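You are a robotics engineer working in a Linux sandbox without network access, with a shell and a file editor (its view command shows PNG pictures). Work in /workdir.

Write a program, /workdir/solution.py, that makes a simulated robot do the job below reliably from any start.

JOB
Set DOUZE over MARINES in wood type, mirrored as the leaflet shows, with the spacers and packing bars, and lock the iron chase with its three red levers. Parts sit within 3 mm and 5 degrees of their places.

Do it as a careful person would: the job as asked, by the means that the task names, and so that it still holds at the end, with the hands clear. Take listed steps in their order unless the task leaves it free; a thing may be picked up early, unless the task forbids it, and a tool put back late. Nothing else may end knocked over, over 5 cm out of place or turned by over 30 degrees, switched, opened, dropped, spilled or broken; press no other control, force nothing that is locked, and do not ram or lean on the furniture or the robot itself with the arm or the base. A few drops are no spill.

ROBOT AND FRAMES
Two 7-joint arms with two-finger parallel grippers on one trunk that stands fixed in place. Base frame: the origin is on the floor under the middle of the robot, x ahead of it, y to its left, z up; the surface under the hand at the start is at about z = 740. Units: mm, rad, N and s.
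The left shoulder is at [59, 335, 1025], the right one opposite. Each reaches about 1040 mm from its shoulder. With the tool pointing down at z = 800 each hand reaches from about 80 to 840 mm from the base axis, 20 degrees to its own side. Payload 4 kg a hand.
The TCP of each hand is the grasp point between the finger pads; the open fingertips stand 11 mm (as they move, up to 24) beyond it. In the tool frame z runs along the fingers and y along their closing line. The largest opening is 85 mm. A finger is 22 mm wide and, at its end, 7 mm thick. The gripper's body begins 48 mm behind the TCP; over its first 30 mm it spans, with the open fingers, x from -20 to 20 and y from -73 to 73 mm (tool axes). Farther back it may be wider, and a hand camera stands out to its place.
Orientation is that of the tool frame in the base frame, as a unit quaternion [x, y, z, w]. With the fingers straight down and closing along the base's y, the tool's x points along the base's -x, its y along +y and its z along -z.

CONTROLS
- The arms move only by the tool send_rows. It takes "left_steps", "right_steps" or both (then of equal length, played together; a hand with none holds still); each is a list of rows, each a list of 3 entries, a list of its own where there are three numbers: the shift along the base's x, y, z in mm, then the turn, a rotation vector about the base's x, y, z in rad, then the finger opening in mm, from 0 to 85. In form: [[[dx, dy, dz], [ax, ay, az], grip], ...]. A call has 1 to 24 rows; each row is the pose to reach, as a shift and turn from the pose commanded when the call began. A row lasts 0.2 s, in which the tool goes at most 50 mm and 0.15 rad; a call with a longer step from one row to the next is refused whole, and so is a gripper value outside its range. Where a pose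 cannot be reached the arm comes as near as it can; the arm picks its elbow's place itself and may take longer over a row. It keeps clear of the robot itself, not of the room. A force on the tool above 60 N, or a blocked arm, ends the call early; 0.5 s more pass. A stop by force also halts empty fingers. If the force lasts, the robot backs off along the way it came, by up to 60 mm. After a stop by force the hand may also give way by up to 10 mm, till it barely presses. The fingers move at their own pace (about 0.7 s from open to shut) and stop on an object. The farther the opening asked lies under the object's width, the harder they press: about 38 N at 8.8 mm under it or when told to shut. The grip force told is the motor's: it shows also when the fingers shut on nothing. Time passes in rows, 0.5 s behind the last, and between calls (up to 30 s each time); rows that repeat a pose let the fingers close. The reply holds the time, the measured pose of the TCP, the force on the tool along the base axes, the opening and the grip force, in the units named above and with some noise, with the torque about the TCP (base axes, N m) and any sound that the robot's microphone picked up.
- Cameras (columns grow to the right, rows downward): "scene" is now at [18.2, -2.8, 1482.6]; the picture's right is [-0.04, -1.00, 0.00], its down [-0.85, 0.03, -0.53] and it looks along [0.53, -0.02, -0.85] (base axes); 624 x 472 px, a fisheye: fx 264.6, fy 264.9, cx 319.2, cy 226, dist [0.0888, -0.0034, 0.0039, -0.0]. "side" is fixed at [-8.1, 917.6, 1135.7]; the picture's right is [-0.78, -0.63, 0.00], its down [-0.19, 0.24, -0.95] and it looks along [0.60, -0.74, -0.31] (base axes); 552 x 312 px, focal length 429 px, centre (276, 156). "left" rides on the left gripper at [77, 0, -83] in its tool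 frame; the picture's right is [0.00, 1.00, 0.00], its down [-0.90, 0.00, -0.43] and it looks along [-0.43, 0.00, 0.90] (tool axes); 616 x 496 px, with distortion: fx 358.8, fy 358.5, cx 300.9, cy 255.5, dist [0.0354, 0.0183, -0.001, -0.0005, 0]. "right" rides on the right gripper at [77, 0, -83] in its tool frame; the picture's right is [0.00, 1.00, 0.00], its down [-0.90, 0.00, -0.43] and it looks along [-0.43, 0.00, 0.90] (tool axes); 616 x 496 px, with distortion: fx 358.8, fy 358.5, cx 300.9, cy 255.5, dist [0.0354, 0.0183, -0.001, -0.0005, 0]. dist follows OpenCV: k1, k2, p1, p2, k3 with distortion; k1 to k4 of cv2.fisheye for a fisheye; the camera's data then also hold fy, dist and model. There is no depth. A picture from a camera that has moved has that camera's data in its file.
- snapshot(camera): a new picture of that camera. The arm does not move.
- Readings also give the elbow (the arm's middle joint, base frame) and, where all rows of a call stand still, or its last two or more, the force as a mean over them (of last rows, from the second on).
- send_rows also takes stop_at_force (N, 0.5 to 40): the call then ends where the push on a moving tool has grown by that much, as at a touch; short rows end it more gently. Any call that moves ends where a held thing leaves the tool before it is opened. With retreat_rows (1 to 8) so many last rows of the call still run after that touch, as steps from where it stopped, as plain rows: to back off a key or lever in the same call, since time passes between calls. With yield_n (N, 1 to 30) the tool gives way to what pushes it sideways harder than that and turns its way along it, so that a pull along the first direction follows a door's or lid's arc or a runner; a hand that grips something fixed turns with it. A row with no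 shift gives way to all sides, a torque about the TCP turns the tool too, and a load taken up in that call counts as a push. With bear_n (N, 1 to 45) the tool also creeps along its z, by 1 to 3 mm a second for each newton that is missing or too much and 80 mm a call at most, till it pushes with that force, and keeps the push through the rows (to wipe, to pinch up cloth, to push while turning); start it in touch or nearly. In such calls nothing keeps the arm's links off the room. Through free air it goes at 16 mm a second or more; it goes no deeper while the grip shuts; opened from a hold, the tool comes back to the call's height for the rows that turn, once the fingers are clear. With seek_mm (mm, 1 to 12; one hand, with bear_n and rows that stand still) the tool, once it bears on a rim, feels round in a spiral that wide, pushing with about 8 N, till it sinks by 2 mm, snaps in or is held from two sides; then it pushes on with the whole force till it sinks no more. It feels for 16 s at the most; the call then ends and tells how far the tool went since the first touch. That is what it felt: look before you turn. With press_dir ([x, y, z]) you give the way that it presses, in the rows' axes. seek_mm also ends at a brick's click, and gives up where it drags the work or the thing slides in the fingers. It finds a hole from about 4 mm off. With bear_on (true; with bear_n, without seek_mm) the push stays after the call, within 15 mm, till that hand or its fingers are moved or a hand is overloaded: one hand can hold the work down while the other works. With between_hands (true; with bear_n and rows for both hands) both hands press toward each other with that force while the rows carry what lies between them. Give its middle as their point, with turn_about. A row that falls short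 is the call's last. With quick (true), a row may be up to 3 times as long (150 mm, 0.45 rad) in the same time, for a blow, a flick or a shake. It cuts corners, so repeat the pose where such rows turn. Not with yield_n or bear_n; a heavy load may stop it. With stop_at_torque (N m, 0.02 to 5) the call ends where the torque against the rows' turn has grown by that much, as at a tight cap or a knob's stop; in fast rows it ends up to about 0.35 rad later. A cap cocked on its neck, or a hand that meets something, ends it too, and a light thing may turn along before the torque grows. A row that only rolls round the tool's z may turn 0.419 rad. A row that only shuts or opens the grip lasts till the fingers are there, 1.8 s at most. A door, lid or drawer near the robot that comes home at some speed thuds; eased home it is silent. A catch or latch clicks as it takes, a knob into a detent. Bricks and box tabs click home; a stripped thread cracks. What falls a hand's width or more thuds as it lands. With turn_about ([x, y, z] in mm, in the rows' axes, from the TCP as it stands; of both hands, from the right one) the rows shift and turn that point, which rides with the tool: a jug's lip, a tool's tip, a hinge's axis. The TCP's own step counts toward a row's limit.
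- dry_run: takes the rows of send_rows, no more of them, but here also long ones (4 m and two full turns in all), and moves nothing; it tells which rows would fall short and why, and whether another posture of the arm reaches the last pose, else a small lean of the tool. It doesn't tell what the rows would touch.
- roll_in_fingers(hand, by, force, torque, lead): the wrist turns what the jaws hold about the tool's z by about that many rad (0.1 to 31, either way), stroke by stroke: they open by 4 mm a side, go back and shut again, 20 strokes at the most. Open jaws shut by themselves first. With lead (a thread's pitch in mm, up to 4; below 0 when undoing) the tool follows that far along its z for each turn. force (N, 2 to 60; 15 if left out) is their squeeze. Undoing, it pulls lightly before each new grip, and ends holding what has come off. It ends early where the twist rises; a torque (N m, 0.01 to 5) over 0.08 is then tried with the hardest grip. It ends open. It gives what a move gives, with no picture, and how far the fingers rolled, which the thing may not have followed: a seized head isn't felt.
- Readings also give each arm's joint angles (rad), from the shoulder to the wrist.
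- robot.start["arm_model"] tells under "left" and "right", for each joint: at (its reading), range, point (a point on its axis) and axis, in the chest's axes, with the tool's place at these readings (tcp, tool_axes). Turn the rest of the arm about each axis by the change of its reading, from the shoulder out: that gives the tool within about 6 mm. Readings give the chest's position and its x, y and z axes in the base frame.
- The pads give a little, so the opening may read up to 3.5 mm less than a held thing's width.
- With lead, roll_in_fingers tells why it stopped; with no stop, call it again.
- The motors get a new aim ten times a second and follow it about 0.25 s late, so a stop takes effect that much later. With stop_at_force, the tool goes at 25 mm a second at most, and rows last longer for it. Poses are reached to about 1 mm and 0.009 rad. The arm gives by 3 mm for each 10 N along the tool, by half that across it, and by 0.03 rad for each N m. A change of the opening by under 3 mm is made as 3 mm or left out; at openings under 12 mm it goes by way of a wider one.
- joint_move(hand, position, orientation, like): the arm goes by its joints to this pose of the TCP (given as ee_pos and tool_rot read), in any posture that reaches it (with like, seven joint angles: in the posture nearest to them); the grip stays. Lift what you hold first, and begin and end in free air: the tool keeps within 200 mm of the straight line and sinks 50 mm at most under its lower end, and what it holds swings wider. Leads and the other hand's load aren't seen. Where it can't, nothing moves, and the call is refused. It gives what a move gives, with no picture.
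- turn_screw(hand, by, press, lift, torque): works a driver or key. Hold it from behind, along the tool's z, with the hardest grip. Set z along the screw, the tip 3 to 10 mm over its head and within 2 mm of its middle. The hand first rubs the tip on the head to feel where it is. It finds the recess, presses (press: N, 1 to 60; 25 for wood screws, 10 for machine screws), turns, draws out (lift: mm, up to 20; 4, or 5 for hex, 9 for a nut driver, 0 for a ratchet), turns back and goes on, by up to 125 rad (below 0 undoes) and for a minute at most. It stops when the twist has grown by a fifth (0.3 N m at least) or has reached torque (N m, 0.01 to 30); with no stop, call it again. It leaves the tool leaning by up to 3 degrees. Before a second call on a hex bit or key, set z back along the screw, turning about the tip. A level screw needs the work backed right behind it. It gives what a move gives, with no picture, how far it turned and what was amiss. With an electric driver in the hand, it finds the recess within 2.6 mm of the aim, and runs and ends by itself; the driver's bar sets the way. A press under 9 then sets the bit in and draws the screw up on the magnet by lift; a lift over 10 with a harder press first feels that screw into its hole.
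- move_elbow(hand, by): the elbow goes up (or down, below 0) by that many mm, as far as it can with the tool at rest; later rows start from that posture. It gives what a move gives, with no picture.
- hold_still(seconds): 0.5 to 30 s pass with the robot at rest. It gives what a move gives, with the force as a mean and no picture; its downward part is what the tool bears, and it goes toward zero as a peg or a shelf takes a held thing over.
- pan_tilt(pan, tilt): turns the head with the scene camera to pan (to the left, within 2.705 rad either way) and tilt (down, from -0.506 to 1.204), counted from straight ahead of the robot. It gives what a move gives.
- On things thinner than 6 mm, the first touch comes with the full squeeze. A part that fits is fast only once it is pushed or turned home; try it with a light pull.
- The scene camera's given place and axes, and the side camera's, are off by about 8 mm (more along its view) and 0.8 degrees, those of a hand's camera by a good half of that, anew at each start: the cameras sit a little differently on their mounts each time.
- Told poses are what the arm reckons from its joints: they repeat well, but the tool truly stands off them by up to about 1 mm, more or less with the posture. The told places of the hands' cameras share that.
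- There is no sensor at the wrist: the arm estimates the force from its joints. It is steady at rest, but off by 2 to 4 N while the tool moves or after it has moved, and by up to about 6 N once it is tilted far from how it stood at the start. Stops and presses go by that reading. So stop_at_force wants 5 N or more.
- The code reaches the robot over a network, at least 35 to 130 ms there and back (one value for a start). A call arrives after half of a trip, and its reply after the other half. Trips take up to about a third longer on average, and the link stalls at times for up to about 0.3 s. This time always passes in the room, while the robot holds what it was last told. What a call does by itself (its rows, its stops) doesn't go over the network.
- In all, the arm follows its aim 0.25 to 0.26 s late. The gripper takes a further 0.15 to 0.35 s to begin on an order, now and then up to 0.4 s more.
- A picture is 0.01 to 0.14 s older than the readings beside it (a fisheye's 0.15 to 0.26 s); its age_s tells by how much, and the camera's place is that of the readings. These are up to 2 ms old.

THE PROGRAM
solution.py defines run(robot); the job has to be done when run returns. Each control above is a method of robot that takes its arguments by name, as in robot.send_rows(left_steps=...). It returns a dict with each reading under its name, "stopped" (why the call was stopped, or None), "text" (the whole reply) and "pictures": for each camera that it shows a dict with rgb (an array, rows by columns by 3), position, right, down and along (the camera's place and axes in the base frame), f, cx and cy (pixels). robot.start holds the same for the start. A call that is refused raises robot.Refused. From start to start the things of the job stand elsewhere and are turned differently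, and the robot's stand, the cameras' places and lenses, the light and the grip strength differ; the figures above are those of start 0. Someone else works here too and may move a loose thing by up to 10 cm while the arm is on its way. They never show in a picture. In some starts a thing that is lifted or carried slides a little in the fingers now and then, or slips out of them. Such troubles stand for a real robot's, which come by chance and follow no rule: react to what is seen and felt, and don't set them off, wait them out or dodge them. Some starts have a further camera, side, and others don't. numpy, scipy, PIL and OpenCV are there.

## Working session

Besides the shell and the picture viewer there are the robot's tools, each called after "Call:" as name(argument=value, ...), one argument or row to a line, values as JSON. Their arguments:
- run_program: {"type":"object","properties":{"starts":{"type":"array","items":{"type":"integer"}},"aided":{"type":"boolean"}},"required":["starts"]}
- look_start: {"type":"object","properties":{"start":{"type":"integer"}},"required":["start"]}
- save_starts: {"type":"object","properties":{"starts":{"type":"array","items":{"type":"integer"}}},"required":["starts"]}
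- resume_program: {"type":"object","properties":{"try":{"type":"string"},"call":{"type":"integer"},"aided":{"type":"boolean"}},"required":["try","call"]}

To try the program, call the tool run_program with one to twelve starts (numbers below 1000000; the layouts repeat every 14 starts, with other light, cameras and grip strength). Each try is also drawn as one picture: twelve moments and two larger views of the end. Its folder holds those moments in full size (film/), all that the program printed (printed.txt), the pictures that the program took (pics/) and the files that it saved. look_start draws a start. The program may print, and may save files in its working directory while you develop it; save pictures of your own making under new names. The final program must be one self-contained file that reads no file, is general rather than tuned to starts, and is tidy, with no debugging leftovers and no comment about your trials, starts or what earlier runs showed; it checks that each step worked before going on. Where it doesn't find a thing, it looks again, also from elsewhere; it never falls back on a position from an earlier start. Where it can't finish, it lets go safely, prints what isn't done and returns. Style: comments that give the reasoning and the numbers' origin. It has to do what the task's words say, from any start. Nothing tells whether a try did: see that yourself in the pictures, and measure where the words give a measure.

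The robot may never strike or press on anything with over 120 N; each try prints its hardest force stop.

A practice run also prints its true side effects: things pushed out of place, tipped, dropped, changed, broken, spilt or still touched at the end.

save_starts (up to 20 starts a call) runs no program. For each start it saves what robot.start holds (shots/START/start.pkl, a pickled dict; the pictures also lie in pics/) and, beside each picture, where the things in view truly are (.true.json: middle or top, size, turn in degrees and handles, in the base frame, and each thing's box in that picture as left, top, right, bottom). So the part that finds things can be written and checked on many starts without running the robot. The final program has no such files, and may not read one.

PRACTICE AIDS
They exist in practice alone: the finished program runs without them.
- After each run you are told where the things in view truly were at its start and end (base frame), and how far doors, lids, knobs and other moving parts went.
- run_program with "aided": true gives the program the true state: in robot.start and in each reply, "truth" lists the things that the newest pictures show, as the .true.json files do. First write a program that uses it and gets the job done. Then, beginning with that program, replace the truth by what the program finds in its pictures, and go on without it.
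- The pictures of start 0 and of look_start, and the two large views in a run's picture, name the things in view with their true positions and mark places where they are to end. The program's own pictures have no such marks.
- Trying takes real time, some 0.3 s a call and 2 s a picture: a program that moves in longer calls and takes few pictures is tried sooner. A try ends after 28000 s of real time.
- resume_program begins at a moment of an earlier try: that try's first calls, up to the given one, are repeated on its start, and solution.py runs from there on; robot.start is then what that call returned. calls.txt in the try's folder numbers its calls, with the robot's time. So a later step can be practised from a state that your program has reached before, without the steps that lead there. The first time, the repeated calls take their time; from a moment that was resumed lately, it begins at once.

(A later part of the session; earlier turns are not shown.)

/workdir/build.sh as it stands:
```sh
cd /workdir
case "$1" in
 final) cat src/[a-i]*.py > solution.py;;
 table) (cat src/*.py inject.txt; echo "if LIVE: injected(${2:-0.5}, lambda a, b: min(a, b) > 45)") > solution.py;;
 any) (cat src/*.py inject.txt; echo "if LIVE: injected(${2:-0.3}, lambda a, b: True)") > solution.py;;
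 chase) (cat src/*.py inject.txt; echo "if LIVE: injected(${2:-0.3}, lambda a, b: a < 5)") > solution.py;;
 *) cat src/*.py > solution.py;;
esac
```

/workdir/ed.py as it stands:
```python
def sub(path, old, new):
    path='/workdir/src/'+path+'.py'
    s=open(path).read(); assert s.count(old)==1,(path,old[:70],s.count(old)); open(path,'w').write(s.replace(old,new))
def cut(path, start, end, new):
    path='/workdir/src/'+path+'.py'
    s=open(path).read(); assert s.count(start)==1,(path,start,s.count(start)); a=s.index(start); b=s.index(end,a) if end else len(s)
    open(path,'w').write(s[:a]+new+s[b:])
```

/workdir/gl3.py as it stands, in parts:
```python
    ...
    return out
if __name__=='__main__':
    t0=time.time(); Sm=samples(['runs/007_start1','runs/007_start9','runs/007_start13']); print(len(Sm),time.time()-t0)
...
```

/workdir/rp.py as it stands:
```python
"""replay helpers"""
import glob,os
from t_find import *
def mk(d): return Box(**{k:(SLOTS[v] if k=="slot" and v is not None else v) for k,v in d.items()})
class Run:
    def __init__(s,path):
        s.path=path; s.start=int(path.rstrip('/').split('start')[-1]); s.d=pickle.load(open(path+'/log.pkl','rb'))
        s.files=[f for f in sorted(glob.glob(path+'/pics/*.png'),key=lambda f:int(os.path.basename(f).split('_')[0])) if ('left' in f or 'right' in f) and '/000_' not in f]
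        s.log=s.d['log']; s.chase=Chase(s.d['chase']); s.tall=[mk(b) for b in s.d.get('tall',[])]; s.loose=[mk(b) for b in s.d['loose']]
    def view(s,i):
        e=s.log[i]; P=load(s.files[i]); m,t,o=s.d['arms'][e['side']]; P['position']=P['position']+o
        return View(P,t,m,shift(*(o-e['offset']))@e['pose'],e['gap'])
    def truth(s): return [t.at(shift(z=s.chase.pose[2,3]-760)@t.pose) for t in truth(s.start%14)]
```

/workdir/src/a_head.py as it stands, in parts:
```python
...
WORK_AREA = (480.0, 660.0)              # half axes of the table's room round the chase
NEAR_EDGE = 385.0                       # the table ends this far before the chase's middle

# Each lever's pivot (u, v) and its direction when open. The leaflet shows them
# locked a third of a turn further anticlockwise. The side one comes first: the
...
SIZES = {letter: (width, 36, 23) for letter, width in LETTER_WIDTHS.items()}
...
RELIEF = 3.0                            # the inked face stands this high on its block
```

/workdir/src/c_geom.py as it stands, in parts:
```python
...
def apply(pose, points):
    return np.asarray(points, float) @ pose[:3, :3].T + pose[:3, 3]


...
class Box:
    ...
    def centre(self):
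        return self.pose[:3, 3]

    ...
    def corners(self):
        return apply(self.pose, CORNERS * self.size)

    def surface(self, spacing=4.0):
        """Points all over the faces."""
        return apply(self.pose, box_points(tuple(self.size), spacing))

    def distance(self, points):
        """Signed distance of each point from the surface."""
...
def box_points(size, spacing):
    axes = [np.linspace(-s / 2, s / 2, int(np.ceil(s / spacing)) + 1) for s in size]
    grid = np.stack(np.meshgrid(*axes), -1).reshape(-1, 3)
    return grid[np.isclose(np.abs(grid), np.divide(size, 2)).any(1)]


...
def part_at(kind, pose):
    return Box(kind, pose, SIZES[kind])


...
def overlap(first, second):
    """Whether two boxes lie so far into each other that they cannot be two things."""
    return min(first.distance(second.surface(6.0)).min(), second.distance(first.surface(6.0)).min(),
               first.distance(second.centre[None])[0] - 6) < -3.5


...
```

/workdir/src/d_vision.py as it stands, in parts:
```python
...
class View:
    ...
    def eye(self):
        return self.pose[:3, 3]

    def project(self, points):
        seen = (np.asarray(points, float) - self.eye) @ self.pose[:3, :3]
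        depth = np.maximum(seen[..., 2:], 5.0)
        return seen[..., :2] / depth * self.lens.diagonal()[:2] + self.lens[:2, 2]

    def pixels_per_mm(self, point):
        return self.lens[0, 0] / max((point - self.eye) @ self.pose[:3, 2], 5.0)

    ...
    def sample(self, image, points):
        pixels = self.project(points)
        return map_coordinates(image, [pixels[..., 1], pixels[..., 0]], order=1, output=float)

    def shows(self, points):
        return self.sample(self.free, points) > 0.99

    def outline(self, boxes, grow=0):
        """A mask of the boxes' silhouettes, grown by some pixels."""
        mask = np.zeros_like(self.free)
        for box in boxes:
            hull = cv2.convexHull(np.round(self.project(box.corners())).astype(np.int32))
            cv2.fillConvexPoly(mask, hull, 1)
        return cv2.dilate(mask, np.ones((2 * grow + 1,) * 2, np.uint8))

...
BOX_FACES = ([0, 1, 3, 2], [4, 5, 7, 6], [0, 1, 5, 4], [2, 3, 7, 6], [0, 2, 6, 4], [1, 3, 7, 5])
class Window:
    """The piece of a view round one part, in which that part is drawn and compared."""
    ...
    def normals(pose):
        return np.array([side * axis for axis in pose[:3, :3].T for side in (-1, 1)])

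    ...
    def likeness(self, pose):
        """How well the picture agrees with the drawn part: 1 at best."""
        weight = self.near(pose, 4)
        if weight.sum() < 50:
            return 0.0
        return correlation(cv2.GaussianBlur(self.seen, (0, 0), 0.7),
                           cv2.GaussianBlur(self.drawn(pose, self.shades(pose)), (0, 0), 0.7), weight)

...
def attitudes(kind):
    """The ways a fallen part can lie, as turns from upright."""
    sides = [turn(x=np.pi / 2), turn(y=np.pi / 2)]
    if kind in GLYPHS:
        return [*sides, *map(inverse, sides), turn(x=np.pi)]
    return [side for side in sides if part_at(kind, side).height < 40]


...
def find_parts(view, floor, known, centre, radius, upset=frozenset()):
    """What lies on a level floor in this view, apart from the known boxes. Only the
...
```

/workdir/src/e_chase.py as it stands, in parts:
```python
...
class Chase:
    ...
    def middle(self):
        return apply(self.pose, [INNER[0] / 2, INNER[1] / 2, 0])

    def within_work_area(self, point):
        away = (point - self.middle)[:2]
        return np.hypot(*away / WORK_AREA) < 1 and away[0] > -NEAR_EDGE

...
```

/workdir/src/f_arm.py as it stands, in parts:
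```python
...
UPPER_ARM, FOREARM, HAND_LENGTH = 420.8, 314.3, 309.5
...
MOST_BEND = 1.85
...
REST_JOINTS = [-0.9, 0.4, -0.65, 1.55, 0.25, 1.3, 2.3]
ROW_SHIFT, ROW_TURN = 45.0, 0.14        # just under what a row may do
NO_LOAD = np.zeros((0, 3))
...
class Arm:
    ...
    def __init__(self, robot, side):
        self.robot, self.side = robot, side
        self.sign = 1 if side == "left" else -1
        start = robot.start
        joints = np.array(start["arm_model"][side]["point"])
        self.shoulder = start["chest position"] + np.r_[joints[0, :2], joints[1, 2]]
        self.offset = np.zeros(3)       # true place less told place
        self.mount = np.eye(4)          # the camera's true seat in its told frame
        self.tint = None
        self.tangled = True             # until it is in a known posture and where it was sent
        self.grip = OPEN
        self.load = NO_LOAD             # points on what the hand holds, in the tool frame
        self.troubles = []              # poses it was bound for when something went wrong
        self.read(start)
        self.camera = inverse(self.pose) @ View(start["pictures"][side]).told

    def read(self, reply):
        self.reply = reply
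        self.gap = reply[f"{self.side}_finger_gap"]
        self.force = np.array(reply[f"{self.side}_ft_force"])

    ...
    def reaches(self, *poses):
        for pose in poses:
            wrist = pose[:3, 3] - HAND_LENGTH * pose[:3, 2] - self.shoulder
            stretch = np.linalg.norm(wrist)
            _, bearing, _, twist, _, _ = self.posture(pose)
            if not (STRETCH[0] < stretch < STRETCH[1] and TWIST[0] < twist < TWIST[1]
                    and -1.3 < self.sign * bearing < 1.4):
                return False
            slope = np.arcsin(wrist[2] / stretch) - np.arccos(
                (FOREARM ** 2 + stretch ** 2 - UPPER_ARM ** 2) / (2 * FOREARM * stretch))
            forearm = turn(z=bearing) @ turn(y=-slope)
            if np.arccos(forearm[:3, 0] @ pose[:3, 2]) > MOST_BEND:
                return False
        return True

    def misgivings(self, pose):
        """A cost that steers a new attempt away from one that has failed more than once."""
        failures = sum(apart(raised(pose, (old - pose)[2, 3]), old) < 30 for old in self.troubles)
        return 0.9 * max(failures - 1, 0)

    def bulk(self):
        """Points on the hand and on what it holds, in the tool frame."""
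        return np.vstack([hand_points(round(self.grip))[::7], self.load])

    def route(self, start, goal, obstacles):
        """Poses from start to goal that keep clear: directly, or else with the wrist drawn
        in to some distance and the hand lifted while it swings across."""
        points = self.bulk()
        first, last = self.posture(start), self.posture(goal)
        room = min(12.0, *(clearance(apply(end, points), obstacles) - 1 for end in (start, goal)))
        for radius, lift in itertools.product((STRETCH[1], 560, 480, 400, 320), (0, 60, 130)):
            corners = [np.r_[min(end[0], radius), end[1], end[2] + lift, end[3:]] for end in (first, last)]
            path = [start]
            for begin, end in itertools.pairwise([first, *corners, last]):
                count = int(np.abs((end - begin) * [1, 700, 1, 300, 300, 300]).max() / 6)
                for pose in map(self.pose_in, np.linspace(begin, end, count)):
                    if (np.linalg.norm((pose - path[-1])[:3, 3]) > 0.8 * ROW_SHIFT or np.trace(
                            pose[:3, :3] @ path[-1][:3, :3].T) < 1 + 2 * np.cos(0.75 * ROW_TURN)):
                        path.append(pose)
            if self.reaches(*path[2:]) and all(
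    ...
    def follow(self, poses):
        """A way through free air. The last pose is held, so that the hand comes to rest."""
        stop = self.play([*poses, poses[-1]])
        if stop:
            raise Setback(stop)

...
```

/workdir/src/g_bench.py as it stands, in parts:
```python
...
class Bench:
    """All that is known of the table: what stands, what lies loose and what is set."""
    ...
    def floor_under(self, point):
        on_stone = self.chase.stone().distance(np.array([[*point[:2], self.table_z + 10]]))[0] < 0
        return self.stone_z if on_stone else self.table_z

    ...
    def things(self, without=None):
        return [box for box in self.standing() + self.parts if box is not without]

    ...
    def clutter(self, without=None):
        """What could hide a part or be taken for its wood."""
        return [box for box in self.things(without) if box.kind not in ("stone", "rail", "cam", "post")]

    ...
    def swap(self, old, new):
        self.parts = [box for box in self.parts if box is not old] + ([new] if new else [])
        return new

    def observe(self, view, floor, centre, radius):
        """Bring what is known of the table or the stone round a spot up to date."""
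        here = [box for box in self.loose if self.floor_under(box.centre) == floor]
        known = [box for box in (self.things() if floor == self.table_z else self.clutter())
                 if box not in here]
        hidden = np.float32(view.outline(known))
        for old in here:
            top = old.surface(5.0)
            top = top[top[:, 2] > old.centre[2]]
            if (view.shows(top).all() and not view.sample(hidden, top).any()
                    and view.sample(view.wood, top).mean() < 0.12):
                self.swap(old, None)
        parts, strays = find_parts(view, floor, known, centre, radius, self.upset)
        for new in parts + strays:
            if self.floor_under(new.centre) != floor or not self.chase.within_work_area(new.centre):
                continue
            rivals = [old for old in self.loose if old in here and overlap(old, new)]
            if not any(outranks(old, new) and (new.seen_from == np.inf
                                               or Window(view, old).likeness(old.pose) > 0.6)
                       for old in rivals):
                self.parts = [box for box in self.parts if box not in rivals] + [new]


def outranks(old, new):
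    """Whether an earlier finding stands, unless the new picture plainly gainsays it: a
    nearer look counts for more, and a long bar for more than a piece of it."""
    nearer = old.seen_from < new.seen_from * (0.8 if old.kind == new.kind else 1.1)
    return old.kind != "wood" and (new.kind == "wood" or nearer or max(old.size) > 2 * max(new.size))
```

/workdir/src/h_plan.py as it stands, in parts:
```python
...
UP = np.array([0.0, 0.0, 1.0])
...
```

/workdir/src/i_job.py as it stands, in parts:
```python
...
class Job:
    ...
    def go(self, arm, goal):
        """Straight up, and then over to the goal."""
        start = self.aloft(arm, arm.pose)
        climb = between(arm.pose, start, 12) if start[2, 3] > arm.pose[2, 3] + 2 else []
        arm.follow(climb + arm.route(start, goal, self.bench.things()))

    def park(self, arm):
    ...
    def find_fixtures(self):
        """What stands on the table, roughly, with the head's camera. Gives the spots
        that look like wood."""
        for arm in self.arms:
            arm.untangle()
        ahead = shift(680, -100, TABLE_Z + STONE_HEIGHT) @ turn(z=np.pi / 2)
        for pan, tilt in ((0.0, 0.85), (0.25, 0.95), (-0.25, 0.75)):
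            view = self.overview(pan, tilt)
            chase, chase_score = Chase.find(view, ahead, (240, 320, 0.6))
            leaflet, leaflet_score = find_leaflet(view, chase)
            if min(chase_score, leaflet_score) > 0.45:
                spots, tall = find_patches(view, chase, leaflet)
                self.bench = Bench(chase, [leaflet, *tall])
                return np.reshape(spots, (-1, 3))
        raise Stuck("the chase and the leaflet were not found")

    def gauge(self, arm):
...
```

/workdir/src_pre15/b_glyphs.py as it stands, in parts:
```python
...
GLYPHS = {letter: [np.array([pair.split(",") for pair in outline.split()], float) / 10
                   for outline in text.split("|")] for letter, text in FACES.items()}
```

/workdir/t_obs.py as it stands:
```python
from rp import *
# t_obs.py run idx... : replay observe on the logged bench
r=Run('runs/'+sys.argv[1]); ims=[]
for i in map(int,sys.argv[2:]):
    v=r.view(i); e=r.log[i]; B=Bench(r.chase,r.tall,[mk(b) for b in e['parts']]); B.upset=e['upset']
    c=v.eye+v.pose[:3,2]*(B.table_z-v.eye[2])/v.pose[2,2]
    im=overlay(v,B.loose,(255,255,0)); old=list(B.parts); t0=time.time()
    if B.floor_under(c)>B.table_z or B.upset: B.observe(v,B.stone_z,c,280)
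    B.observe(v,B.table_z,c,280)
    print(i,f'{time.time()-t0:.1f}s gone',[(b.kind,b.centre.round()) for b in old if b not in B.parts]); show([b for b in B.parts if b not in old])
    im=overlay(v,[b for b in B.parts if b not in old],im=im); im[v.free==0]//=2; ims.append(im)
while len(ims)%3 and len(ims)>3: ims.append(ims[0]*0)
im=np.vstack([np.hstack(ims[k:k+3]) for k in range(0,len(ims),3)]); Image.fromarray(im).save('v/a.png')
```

View /workdir/v/a.png

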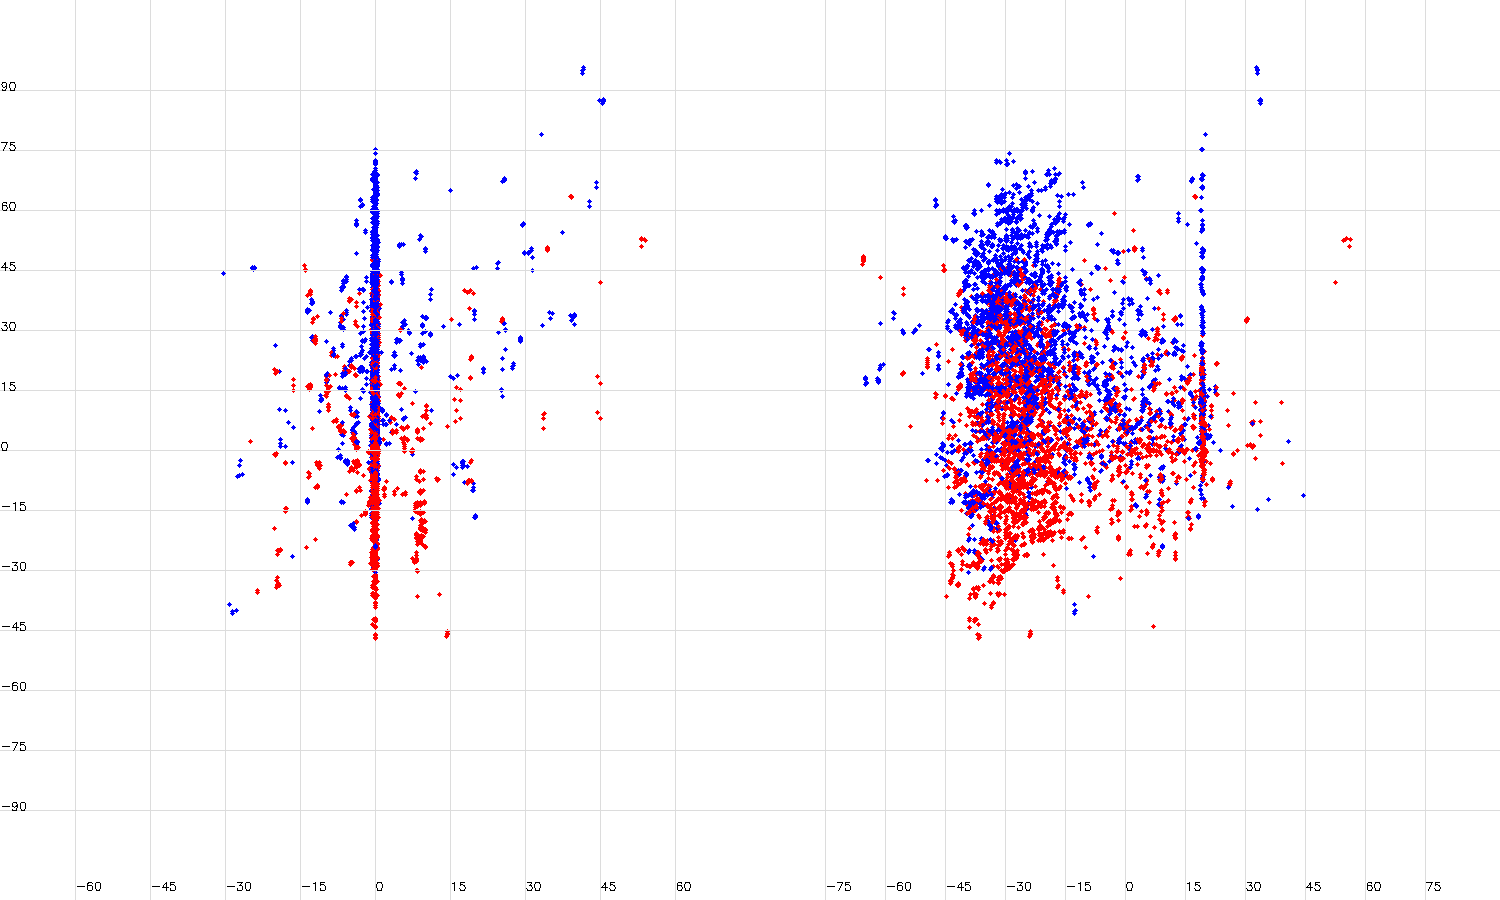

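```bash
cd /workdir && export OMP_NUM_THREADS=1 && cat > /tmp/e5.py <<'EOF'
import sys; sys.path.insert(0,'/workdir')
from ed import sub, cut
sub('a_head','''NEAR_EDGE = 385.0                       # the table ends this far before the chase's middle
''','''NEAR_EDGE = 385.0                       # the table ends this far before the chase's middle
WALL = 810.0                            # and the room this far to the right of it
''')
F='f_arm'
sub(F,'''ROW_SHIFT, ROW_TURN =''','''ARM_GIRTH = 135.0       # links and camera stand up to 105 mm out from elbow and wrist
ROW_SHIFT, ROW_TURN =''')
sub(F,'''        self.troubles = []  ''','''        self.wall = -np.inf             # the y of the wall on the right
        self.troubles = []  ''')
sub(F,'''            if np.arccos(forearm[:3, 0] @ pose[:3, 2]) > MOST_BEND:
                return False
        return True
''','''            if np.arccos(forearm[:3, 0] @ pose[:3, 2]) > MOST_BEND:
                return False
            # Left to itself, the elbow swings out by up to half a radian, and further
            # when the hand leans inward.
            swivel = 0.5 - 0.7 * self.sign * forearm[:3, 1] @ pose[:3, 2]
            if min(self.shoulder[1] + wrist[1], self.elbow(pose, swivel)[1]) < self.wall + ARM_GIRTH:
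                return False
        return True

    def elbow(self, pose, swivel):
        """Where the elbow is for a pose, if swung outward from straight up by an angle."""
        wrist = pose[:3, 3] - HAND_LENGTH * pose[:3, 2] - self.shoulder
        stretch = np.linalg.norm(wrist)
        ahead = wrist / stretch
        aside = np.array([-ahead[1], ahead[0], 0]) / np.hypot(*ahead[:2])
        along = (UPPER_ARM ** 2 + stretch ** 2 - FOREARM ** 2) / (2 * stretch)
        return self.shoulder + along * ahead + np.sqrt(max(UPPER_ARM ** 2 - along ** 2, 0)) * (
            np.cos(swivel) * np.cross(ahead, aside) + np.sin(swivel) * self.sign * aside)

    def mind_wall(self, goal):
        """Raise the elbow if, swung out as it is and a little more, it would get near the wall."""
        swivels = np.linspace(-1.6, 1.6, 33)
        elbows = np.array([self.elbow(self.pose, swivel) for swivel in swivels])
        now = np.linalg.norm(elbows - self.reply[f"{self.side}_elbow"], axis=1).argmin()
        if swivels[now] > 0.25 and self.elbow(goal, swivels[now] + 0.5)[1] < self.wall + ARM_GIRTH:
            rise = elbows[:, 2].max() - elbows[now, 2]
            self.read(self.robot.move_elbow(hand=self.side, by=float(0.9 * rise)))
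''')
J='i_job'
sub(J,'''        arm.follow(climb + arm.route(start, goal, self.bench.things()))
''','''        path = climb + arm.route(start, goal, self.bench.things())
        arm.mind_wall(goal)
        arm.follow(path)
''')
sub(J,'''                self.bench = Bench(chase, [leaflet, *tall])
''','''                self.bench = Bench(chase, [leaflet, *tall])
                for arm in self.arms:
                    arm.wall = chase.middle[1] - WALL
''')
cut('g_bench','''    def observe(self''','''def outranks''','''    def observe(self, view, floor, centre, radius):
        """Bring what is known of the table or the stone round a spot up to date."""
        def here():
            return [box for box in self.loose if self.floor_under(box.centre) == floor]
        known = [box for box in (self.things() if floor == self.table_z else self.clutter())
                 if box not in here()]
        hidden = np.float32(view.outline(known))
        for old in here():
            top = old.surface(5.0)
            top = top[top[:, 2] > old.centre[2]]
            redone = old.kind == "wood" and np.abs(top - centre)[:, :2].max() < radius
            if (view.shows(top).all() and not view.sample(hidden, top).any()
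                    and (redone or view.sample(view.wood, top).mean() < 0.12)):
                self.swap(old, None)
        for new in find_parts(view, floor, known, centre, radius, self.upset)[0]:
            self.enter(view, floor, new)
        # Parts that touch run into one patch, so look again with the known ones blanked out.
        known += [box for box in here() if box.kind != "wood"]
        for new in itertools.chain(*find_parts(view, floor, known, centre, radius, self.upset)):
            self.enter(view, floor, new)

    def enter(self, view, floor, new):
        """Note a finding in place of those that lie in its room, unless one outranks it."""
        rivals = [old for old in self.loose if overlap(old, new) and old.kind in (
            ["wood"] if new.kind == "wood" else ["wood", *SIZES])]
        if (self.floor_under(new.centre) == floor and self.chase.within_work_area(new.centre) and not any(
                outranks(old, new) and Window(view, old).likeness(old.pose) > 0.6 for old in rivals)):
            self.parts = [box for box in self.parts if box not in rivals] + [new]


''')
sub('g_bench','''    return old.kind != "wood" and (new.kind == "wood" or nearer or max(old.size) > 2 * max(new.size))''','''    return old.kind != "wood" and (nearer or max(old.size) > 2 * max(new.size))''')
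EOF
python3 /tmp/e5.py; cat > src/dz_hunt.py <<'EOF'


# ------------------------------------------- a part that lies on or against others

@functools.lru_cache(maxsize=None)
def skin(kind, size, spacing):
    """Points spread evenly over a box, their outward normals times the area that each
    stands for, and how much each looks like wood."""
    points, areas = [], []
    for axis, side in itertools.product(range(3), (-1, 1)):
        counts = np.where(np.arange(3) == axis, 1, np.ceil(np.divide(size, spacing)))
        grid = np.stack(np.meshgrid(*[(np.arange(n) + 0.5) / n - 0.5 for n in counts]), -1).reshape(-1, 3)
        points.append((grid + side * np.eye(3)[axis] / 2) * size)
        areas.append(np.ones_like(grid) * side * np.eye(3)[axis] * np.prod(size) / size[axis] / len(grid))
    points, areas = np.vstack(points), np.vstack(areas)
    wood = np.full(len(points), float(kind in SIZES or kind == "lever"))
    if kind in GLYPHS:
        face = np.ones((160, 160), np.float32)
        cv2.fillPoly(face, [np.int32(4 * outline + 80) for outline in GLYPHS[kind]], 0)
        face = cv2.GaussianBlur(face, (0, 0), 1.6 * spacing)
        top = areas[:, 2] > 0
        wood[points[:, 2] > size[2] / 2 - RELIEF] = 0.15
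        wood[top] = face[tuple(np.int32(4 * points[top, 1::-1] + 80).T)]
    return np.float32(points), np.float32(areas), np.float32(wood)


def lookup(image, pixels):
    return image[np.clip(pixels[..., 1], 0, image.shape[0] - 1).astype(int),
                 np.clip(pixels[..., 0], 0, image.shape[1] - 1).astype(int)]


class Scene:
    """Several views of a spot, set against what they should show by all that is known."""
    REACH = 220     # of the height map, to each side of the spot

    def __init__(self, views, boxes, floor, spot):
        self.views, self.spot = views, spot
        points, wood = [np.zeros((0, 3))], [np.zeros(0)]
        for box in boxes:
            if box.distance(spot[None])[0] < self.REACH:
                own, _, shade = skin(box.kind, tuple(box.size), 0.8)
                solid = box.distance(apply(box.pose, own)) < 0.5
                points.append(apply(box.pose, own[solid]))
                wood.append(shade[solid])
        # Painted from the floor upward, each pixel is left with what is seen from above.
        order = np.vstack(points)[:, 2].argsort()
        points, wood = np.vstack(points)[order], np.concatenate(wood)[order]

        def painted(pixels, values, shape, blank):
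            image = np.full(shape, blank, np.float32)
            inside = ((pixels >= 0) & (pixels < shape[::-1])).all(1)
            image[tuple(pixels[inside, ::-1].astype(int).T)] = values[inside]
            return image
        # Shrunk by the 2 mm that a neighbour's place may be off.
        self.heights = cv2.erode(painted(points[:, :2] - spot[:2] + self.REACH, points[:, 2],
                                         (2 * self.REACH,) * 2, floor), np.ones((5, 5), np.uint8))
        self.layers = []    # for each view, at half its size: seen, expected, height, free
        for view in views:
            seen, free = (cv2.resize(np.float32(image), None, fx=0.5, fy=0.5, interpolation=cv2.INTER_AREA)
                          for image in (view.wood, view.free))
            pixels = (view.project(points) + 0.5) / 2
            self.layers.append((seen, painted(pixels, wood, seen.shape, 0),
                                painted(pixels, points[:, 2], seen.shape, floor), free))

    def settle(self, kind, places, turns):
        """The places (x, y, z), each lowered until the part so turned rests on something."""
        points = np.float32(box_points(SIZES[kind], 7.0)) @ turns.transpose(0, 2, 1)
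        under = lookup(self.heights, points[..., :2] + (places - self.spot + self.REACH)[:, None, :2])
        return np.c_[places[:, :2], (under - points[..., 2]).max(1)]

    def gains(self, kind, places, turns, grain):
        """For each pose, by how many square mm the views are better explained with a part
        there. The grain is how fine a detail counts."""
        own, areas, wood = skin(kind, SIZES[kind], grain)
        points = own @ turns.transpose(0, 2, 1) + np.float32(places[:, None])
        areas = areas @ turns.transpose(0, 2, 1)
        total = 0
        for view, (seen, expected, height, free) in zip(self.views, self.layers):
            blur = 0.2 * grain * view.pixels_per_mm(self.spot)
            seen, expected = (cv2.GaussianBlur(image, (0, 0), blur) for image in (seen, expected))
            there = lookup(np.dstack([seen, (seen - expected) ** 2, height, free]),
                           (view.project(points) + 0.5) / 2)
            toward = view.eye - places
            facing = (areas @ np.float32(toward / np.linalg.norm(toward, axis=1)[:, None])[..., None])[..., 0]
            weight = np.maximum(facing, 0) * there[..., 3] * (points[..., 2] > there[..., 2] - 3)
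            total += (weight * (there[..., 1] - (there[..., 0] - 0.9 * wood) ** 2)).sum(1)
        return total / len(self.views)

    def find(self, kind, radius):
        """The resting pose of a part that best explains the views, and its gain. Many poses
        are tried at random, and the best are varied ever more finely."""
        random, count = np.random.default_rng(0), 60000
        size = np.array(SIZES[kind])
        ways = np.array([way[:3, :3] for way in (np.eye(4), *attitudes(kind))])
        turns = (Rotation.from_rotvec(random.uniform(0, 2 * np.pi, (count, 1)) * UP).as_matrix()
                 @ ways[random.integers(len(ways), size=count)])
        places = self.spot + random.uniform(-radius, radius, (count, 3))
        # A turn about each of the part's axes that moves its ends by a mm.
        sway = 2 / np.sqrt(np.sum(size ** 2) - size ** 2)
        for spread, grain, kept in ((6, 7.0, 600), (5, 6.0, 400), (4, 5.0, 200), (3, 4.0, 100), (2, 3.0, 60),
                                    (2, 3.0, 30), (1, 2.5, 20), (1, 2.5, 10), (0.5, 2.5, 1)):
            scale = spread * random.uniform(0, 1, (len(places), 1)) * (np.arange(len(places)) % 25 > 0)[:, None]
            turns = np.float32(turns @ Rotation.from_rotvec(
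                random.normal(size=places.shape) * scale * sway * 1.5).as_matrix())
            places = places + random.normal(size=places.shape) * scale
            pieces = np.array_split(np.arange(len(places)), len(places) // 1000 + 1)
            places = np.vstack([self.settle(kind, places[piece], turns[piece]) for piece in pieces])
            gains = np.concatenate([self.gains(kind, places[piece], turns[piece], grain) for piece in pieces])
            # A part comes to rest as low as it can.
            best = np.argsort(3 * places[:, 2] - gains)[:kept].repeat(25)
            places, turns = places[best], turns[best]
        pose = shift(*places[0])
        pose[:3, :3] = Rotation.from_matrix(turns[0]).as_matrix()
        return part_at(kind, pose), gains[best[0]]
EOF
python3 - <<'EOF'
import sys; sys.path.insert(0,'/workdir')
from ed import sub
sub('h_plan','UP = np.array([0.0, 0.0, 1.0])\n','')
sub('c_geom','''def shift(x=0.0''','''UP = np.array([0.0, 0.0, 1.0])


def shift(x=0.0''')
EOF
LC_ALL=C ls src; sed -i '2i export LC_ALL=C' build.sh; sh build.sh; cat > t_hunt.py <<'EOF'
from rp import *
def wire(v,b,im,col,k):
    p=np.int32(((v.project(b.corners())+.5)*k-.5)*16)
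    for j,(f,n) in enumerate(zip(BOX_FACES,Window.normals(b.pose))):
        if (v.eye-b.corners()[f[0]])@n>0: cv2.polylines(im,[p[f]],True,(255,0,255) if j==5 else col,1,cv2.LINE_AA,4)
def sheet(views,b,spot,R=110,k=2):
    o=[]
    for v in views:
        im=cv2.resize(v.rgb.astype('u1'),None,fx=k,fy=k,interpolation=cv2.INTER_CUBIC); im=(255*(im/255.)**.7).astype('u1'); wire(v,b,im,(0,255,0),k)
        c=v.project(b.centre)*k; o.append(cv2.getRectSubPix(im,(2*R*k*3//4,)*2,tuple(map(float,c))))
    return np.hstack(o)
def tilt(b): return np.degrees(np.arccos(np.abs(b.pose[2,:3]).max()))
if __name__=='__main__':
  rows=[]
  for a in sys.argv[1:]:
    p,kind,xy,idx=a.split(':'); r=Run('runs/'+p); idx=list(map(int,idx.split(','))); V=[r.view(i) for i in idx]
    B=Bench(r.chase,r.tall,[mk(b) for b in r.log[idx[0]]['parts'] if b['kind']!='wood']); spot=np.r_[eval(xy),760.]
    t0=time.time(); S=Scene(V,[b for b in B.things() if b not in B.tall],B.table_z,spot); t1=time.time(); b,g=S.find(kind,80)
    print(a,b.centre.round(1),'up',b.pose[2,:3].round(2),'gain',round(g),f'{t1-t0:.1f} {time.time()-t1:.1f}s'); rows.append(sheet(V,b,spot))
  Image.fromarray(np.vstack(rows)).save('v/a.png')
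EOF
python3 t_obs.py 016_start5 54 55; python3 t_obs.py 016_start0 28 29 63;  python3 t_hunt.py 016_start5:E:511,-295:54,55,56 016_start0:spacer:638,-160:28,30,63
```

```text
a_head.py
b_glyphs.py
c_geom.py
d_vision.py
dz_hunt.py
e_chase.py
f_arm.py
g_bench.py
h_plan.py
i_job.py
z_dev.py
54 8.8s gone [('long bar', array([ 525., -284.,  748.]))]
E 484.4 -319.9 47 @285 | long bar 525.7 -284.3 71 @257 #-1 c0
55 3.2s gone [('long bar', array([ 525., -284.,  748.]))]
E 484.6 -319.8 48 @306 | long bar 526.7 -282.1 71 @277 #-1 c0
28 10.8s gone []
spacer 628.1 -173.4 -166 ~[-1.  0.  0.][-1.  -0.2] @260 #-1 c0
29 9.4s gone []
spacer 627.8 -173.6 -165 ~[-1.  0.  0.][-1.  -0.3] @280 #-1 c0
63 9.4s gone [('Z', array([ 663., -146.,  752.])), ('wood', array([ 613., -179.,  752.]))]
Z 662.4 -145.8 129 @190 | wood 621.1 -175.7 109 @200 #-1 c0
016_start5:E:511,-295:54,55,56 [ 484.6 -320.   751.4] up [ 0.02 -0.01  1.  ] gain 402 0.2 3.1s
016_start0:spacer:638,-160:28,30,63 [ 628.1 -173.8  754.2] up [-1.    0.08  0.02] gain 196 0.1 2.7s
```

View /workdir/v/a.png

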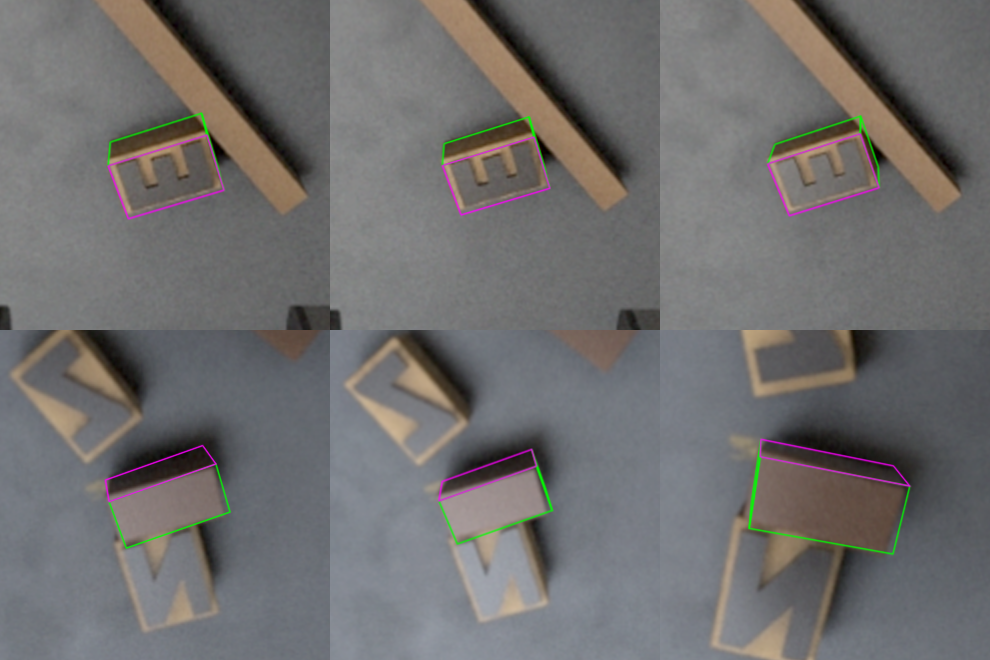

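```bash
cd /workdir; wc -l src/*.py; cat build.sh; cat src/a_head.py; cat src/c_geom.py
```

```text
    56 src/a_head.py
    35 src/b_glyphs.py
   178 src/c_geom.py
   377 src/d_vision.py
   114 src/dz_hunt.py
   205 src/e_chase.py
   226 src/f_arm.py
    92 src/g_bench.py
   433 src/h_plan.py
   569 src/i_job.py
    77 src/z_dev.py
  2362 total
cd /workdir
export LC_ALL=C
case "$1" in
 final) cat src/[a-i]*.py > solution.py;;
 table) (cat src/*.py inject.txt; echo "if LIVE: injected(${2:-0.5}, lambda a, b: min(a, b) > 45)") > solution.py;;
 any) (cat src/*.py inject.txt; echo "if LIVE: injected(${2:-0.3}, lambda a, b: True)") > solution.py;;
 chase) (cat src/*.py inject.txt; echo "if LIVE: injected(${2:-0.3}, lambda a, b: a < 5)") > solution.py;;
 *) cat src/*.py > solution.py;;
esac
"""Set DOUZE over MARINES in wood type and lock the chase.

The hand cameras are calibrated on the chase. Each part is found by matching its
drawn outline to the pictures, carried into the chase, set down a finger's
thickness short of its place and pushed home with the shut fingertips. Then the
three cam levers are swung to their stops.

Units are mm and rad. A pose is a 4 x 4 matrix. The chase's own frame has its
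origin on the stone in the far right inner corner, u running left along the far
rail and v toward the robot. These are the directions "along the line" and "down
the page" of the print, so in (u, v) the mirrored forme reads like ordinary text.
"""
import contextlib
import functools
import itertools
from collections import Counter
from dataclasses import dataclass, replace

import cv2
import numpy as np
from scipy.ndimage import map_coordinates
from scipy.optimize import least_squares
from scipy.spatial.transform import Rotation

# ------------------------------------------------------------------ the things

# Sizes of the chase, triangulated from hand camera pictures.
INNER = (227.5, 128.8)                  # clear space between the rails, along u and v
RAIL_WIDTH, RAIL_HEIGHT = 14.0, 12.0
STONE = (-35.4, 263.3, -30.4, 168.5)    # u from, u to, v from, v to
STONE_HEIGHT = 20.0
TABLE_Z = 740.0                         # as the task gives it; a touch refines it
WORK_AREA = (480.0, 660.0)              # half axes of the table's room round the chase
NEAR_EDGE = 385.0                       # the table ends this far before the chase's middle
WALL = 810.0                            # and the room this far to the right of it

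# Each lever's pivot (u, v) and its direction when open. The leaflet shows them
# locked a third of a turn further anticlockwise. The side one comes first: the
# lines must close up lengthwise before the other two pinch them.
LEVERS = (((208.0, 40.3), np.radians(-60)), ((44.5, 109.0), np.radians(30)),
          ((133.5, 109.0), np.radians(30)))
LEVER_SWING = np.radians(120)
LEVER_LENGTH, LEVER_WIDTH, LEVER_TOP = 39.5, 6.0, 23.0
CAM_RADIUS, CAM_THROW, CAM_HEIGHT, POST_RADIUS = 12.5, 4.5, 12.5, 5.5

# The leaflet is a board that leans back behind the chase.
LEAFLET_WIDTH, LEAFLET_SLOPE, LEAFLET_LEAN = 426.0, 306.0, np.radians(30)

# Sizes along u, v and up. C and P lie on the table too and must be left alone.
LETTER_WIDTHS = dict(A=29, C=26, D=28, E=22, I=14, M=34, N=28, O=28, P=26, R=27, S=24,
                     U=26, Z=24)
SIZES = {letter: (width, 36, 23) for letter, width in LETTER_WIDTHS.items()}
SIZES.update({"spacer": (25, 36, 17), "strip": (178, 8, 17), "long bar": (178, 12, 17),
              "short bar": (12, 79, 17)})
RELIEF = 3.0                            # the inked face stands this high on its block


# -------------------------------------------------------------------- geometry

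UP = np.array([0.0, 0.0, 1.0])


def shift(x=0.0, y=0.0, z=0.0):
    pose = np.eye(4)
    pose[:3, 3] = x, y, z
    return pose


def turn(x=0.0, y=0.0, z=0.0):
    """The pose for a rotation vector."""
    pose = np.eye(4)
    pose[:3, :3] = cv2.Rodrigues(np.array([x, y, z], float))[0]
    return pose


def inverse(pose):
    return np.linalg.inv(pose)


def apply(pose, points):
    return np.asarray(points, float) @ pose[:3, :3].T + pose[:3, 3]


def rotation_vector(pose):
    return Rotation.from_matrix(pose[:3, :3]).as_rotvec()


def yaw_of(pose):
    return np.arctan2(pose[1, 0], pose[0, 0])


def wrap(angle):
    return (angle + np.pi) % (2 * np.pi) - np.pi


def apart(first, second):
    """How far two poses are from each other; a turn counts as at 100 mm from its axis."""
    return (np.linalg.norm((first - second)[:3, 3])
            + 100 * np.linalg.norm(rotation_vector(first @ inverse(second))))


def about(point, motion):
    """The motion, carried out about a point instead of the origin."""
    return shift(*point) @ motion @ shift(*-np.asarray(point))


CORNERS = np.array(list(itertools.product((-0.5, 0.5), repeat=3)))


@dataclass(eq=False)
class Box:
    """A loose part or an obstacle; its pose is that of its middle."""
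    kind: str
    pose: np.ndarray
    size: tuple
    rounding: float = 0.0       # radius of the upright edges
    seen_from: float = np.inf   # how remote the look was that gave the pose
    slot: object = None         # its place in the forme, once it is set there

    @property
    def centre(self):
        return self.pose[:3, 3]

    @property
    def height(self):
        return np.abs(self.pose[2, :3]) @ self.size

    @property
    def upright(self):
        return self.pose[2, 2] > 0.9

    @property
    def bottom(self):
        return self.centre[2] - self.height / 2

    @property
    def top(self):
        return self.centre[2] + self.height / 2

    def at(self, pose):
        return replace(self, pose=pose)

    def corners(self):
        return apply(self.pose, CORNERS * self.size)

    def surface(self, spacing=4.0):
        """Points all over the faces."""
        return apply(self.pose, box_points(tuple(self.size), spacing))

    def distance(self, points):
        """Signed distance of each point from the surface."""
        beyond = np.abs((points - self.centre) @ self.pose[:3, :3]) - np.divide(self.size, 2)
        flat = beyond[:, :2] + self.rounding
        aside = (np.linalg.norm(np.maximum(flat, 0), axis=1) + np.minimum(flat.max(1), 0)
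                 - self.rounding)
        above = beyond[:, 2]
        return (np.hypot(np.maximum(aside, 0), np.maximum(above, 0))
                + np.minimum(np.maximum(aside, above), 0))


@functools.lru_cache(maxsize=None)
def box_points(size, spacing):
    axes = [np.linspace(-s / 2, s / 2, int(np.ceil(s / spacing)) + 1) for s in size]
    grid = np.stack(np.meshgrid(*axes), -1).reshape(-1, 3)
    return grid[np.isclose(np.abs(grid), np.divide(size, 2)).any(1)]


def span(kind, frame, xs, ys, zs, rounding=0.0):
    """The box between given limits along a frame's axes."""
    limits = np.array([xs, ys, zs], float)
    return Box(kind, frame @ shift(*limits.mean(1)), tuple(np.ptp(limits, axis=1)), rounding)


def part_at(kind, pose):
    return Box(kind, pose, SIZES[kind])


def clearance(points, obstacles):
    """The least distance from any point to any obstacle, up to 50 mm."""
    low, high = points.min(0), points.max(0)
    least = 50.0
    for box in obstacles:
        reach = np.abs(box.pose[:3, :3]) @ box.size / 2
        if np.maximum(box.centre - reach - high, low - box.centre - reach).max() < least:
            least = min(least, box.distance(points).min())
    return least


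def overlap(first, second):
    """Whether two boxes lie so far into each other that they cannot be two things."""
    return min(first.distance(second.surface(6.0)).min(), second.distance(first.surface(6.0)).min(),
               first.distance(second.centre[None])[0] - 6) < -3.5


# --------------------------------------------------------------------- the hand

PAD_WIDTH, PAD_THICKNESS = 22.0, 7.0
FINGER_THICKNESS = 13.0     # with the link behind the pad, from 6 mm above the tip on
OPEN, SHUT = 85.0, 0.0
DOWN = turn(y=np.pi)        # fingers straight down, closing along y


def tip_reach(gap):
    """How far the fingertips stand beyond the TCP. They swing on 57 mm links, from
    11 mm when open to the 24.4 mm that a touch on the table gives when shut."""
    return np.sqrt(57.15 ** 2 - (gap / 2 - 4.9) ** 2) - 32.5


@functools.lru_cache(maxsize=None)
def finger_boxes(gap):
    """Pads, links and knuckles in the tool frame, as the other hand's camera shows them."""
    tip, inner, here = tip_reach(gap), gap / 2, np.eye(4)
    boxes = []
    for side in (-1, 1):
        for kind, half, across, along in (
                ("pad", PAD_WIDTH / 2, (inner, inner + PAD_THICKNESS), (tip - 38, tip)),
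                ("link", 7.5, (inner + PAD_THICKNESS, inner + FINGER_THICKNESS),
                 (tip - 44, tip - 6)),
                ("knuckle", 15, (inner, inner + 33), (tip - 62, tip - 42)),
                ("crank", 20, (0, 62 + gap / 8), (-78, min(tip - 60, -48)))):
            boxes.append(span(kind, here, (-half, half), np.multiply(side, across), along))
    return boxes


@functools.lru_cache(maxsize=None)
def hand_points(gap):
    """Points on the whole hand up to the wrist joint, in the tool frame."""
    here = np.eye(4)
    body = (span("camera", here, (-56, 102), (-24, 24), (-125, -78)),
            span("flange", here, (-45, 90), (-45, 45), (-185, -125)),
            span("wrist", here, (-50, 50), (-50, 50), (-360, -185)))
    fine = [box.surface(3.0 if box.kind in ("pad", "link") else 9.0) for box in finger_boxes(gap)]
    return np.vstack(fine + [box.surface(16.0) for box in body])
```

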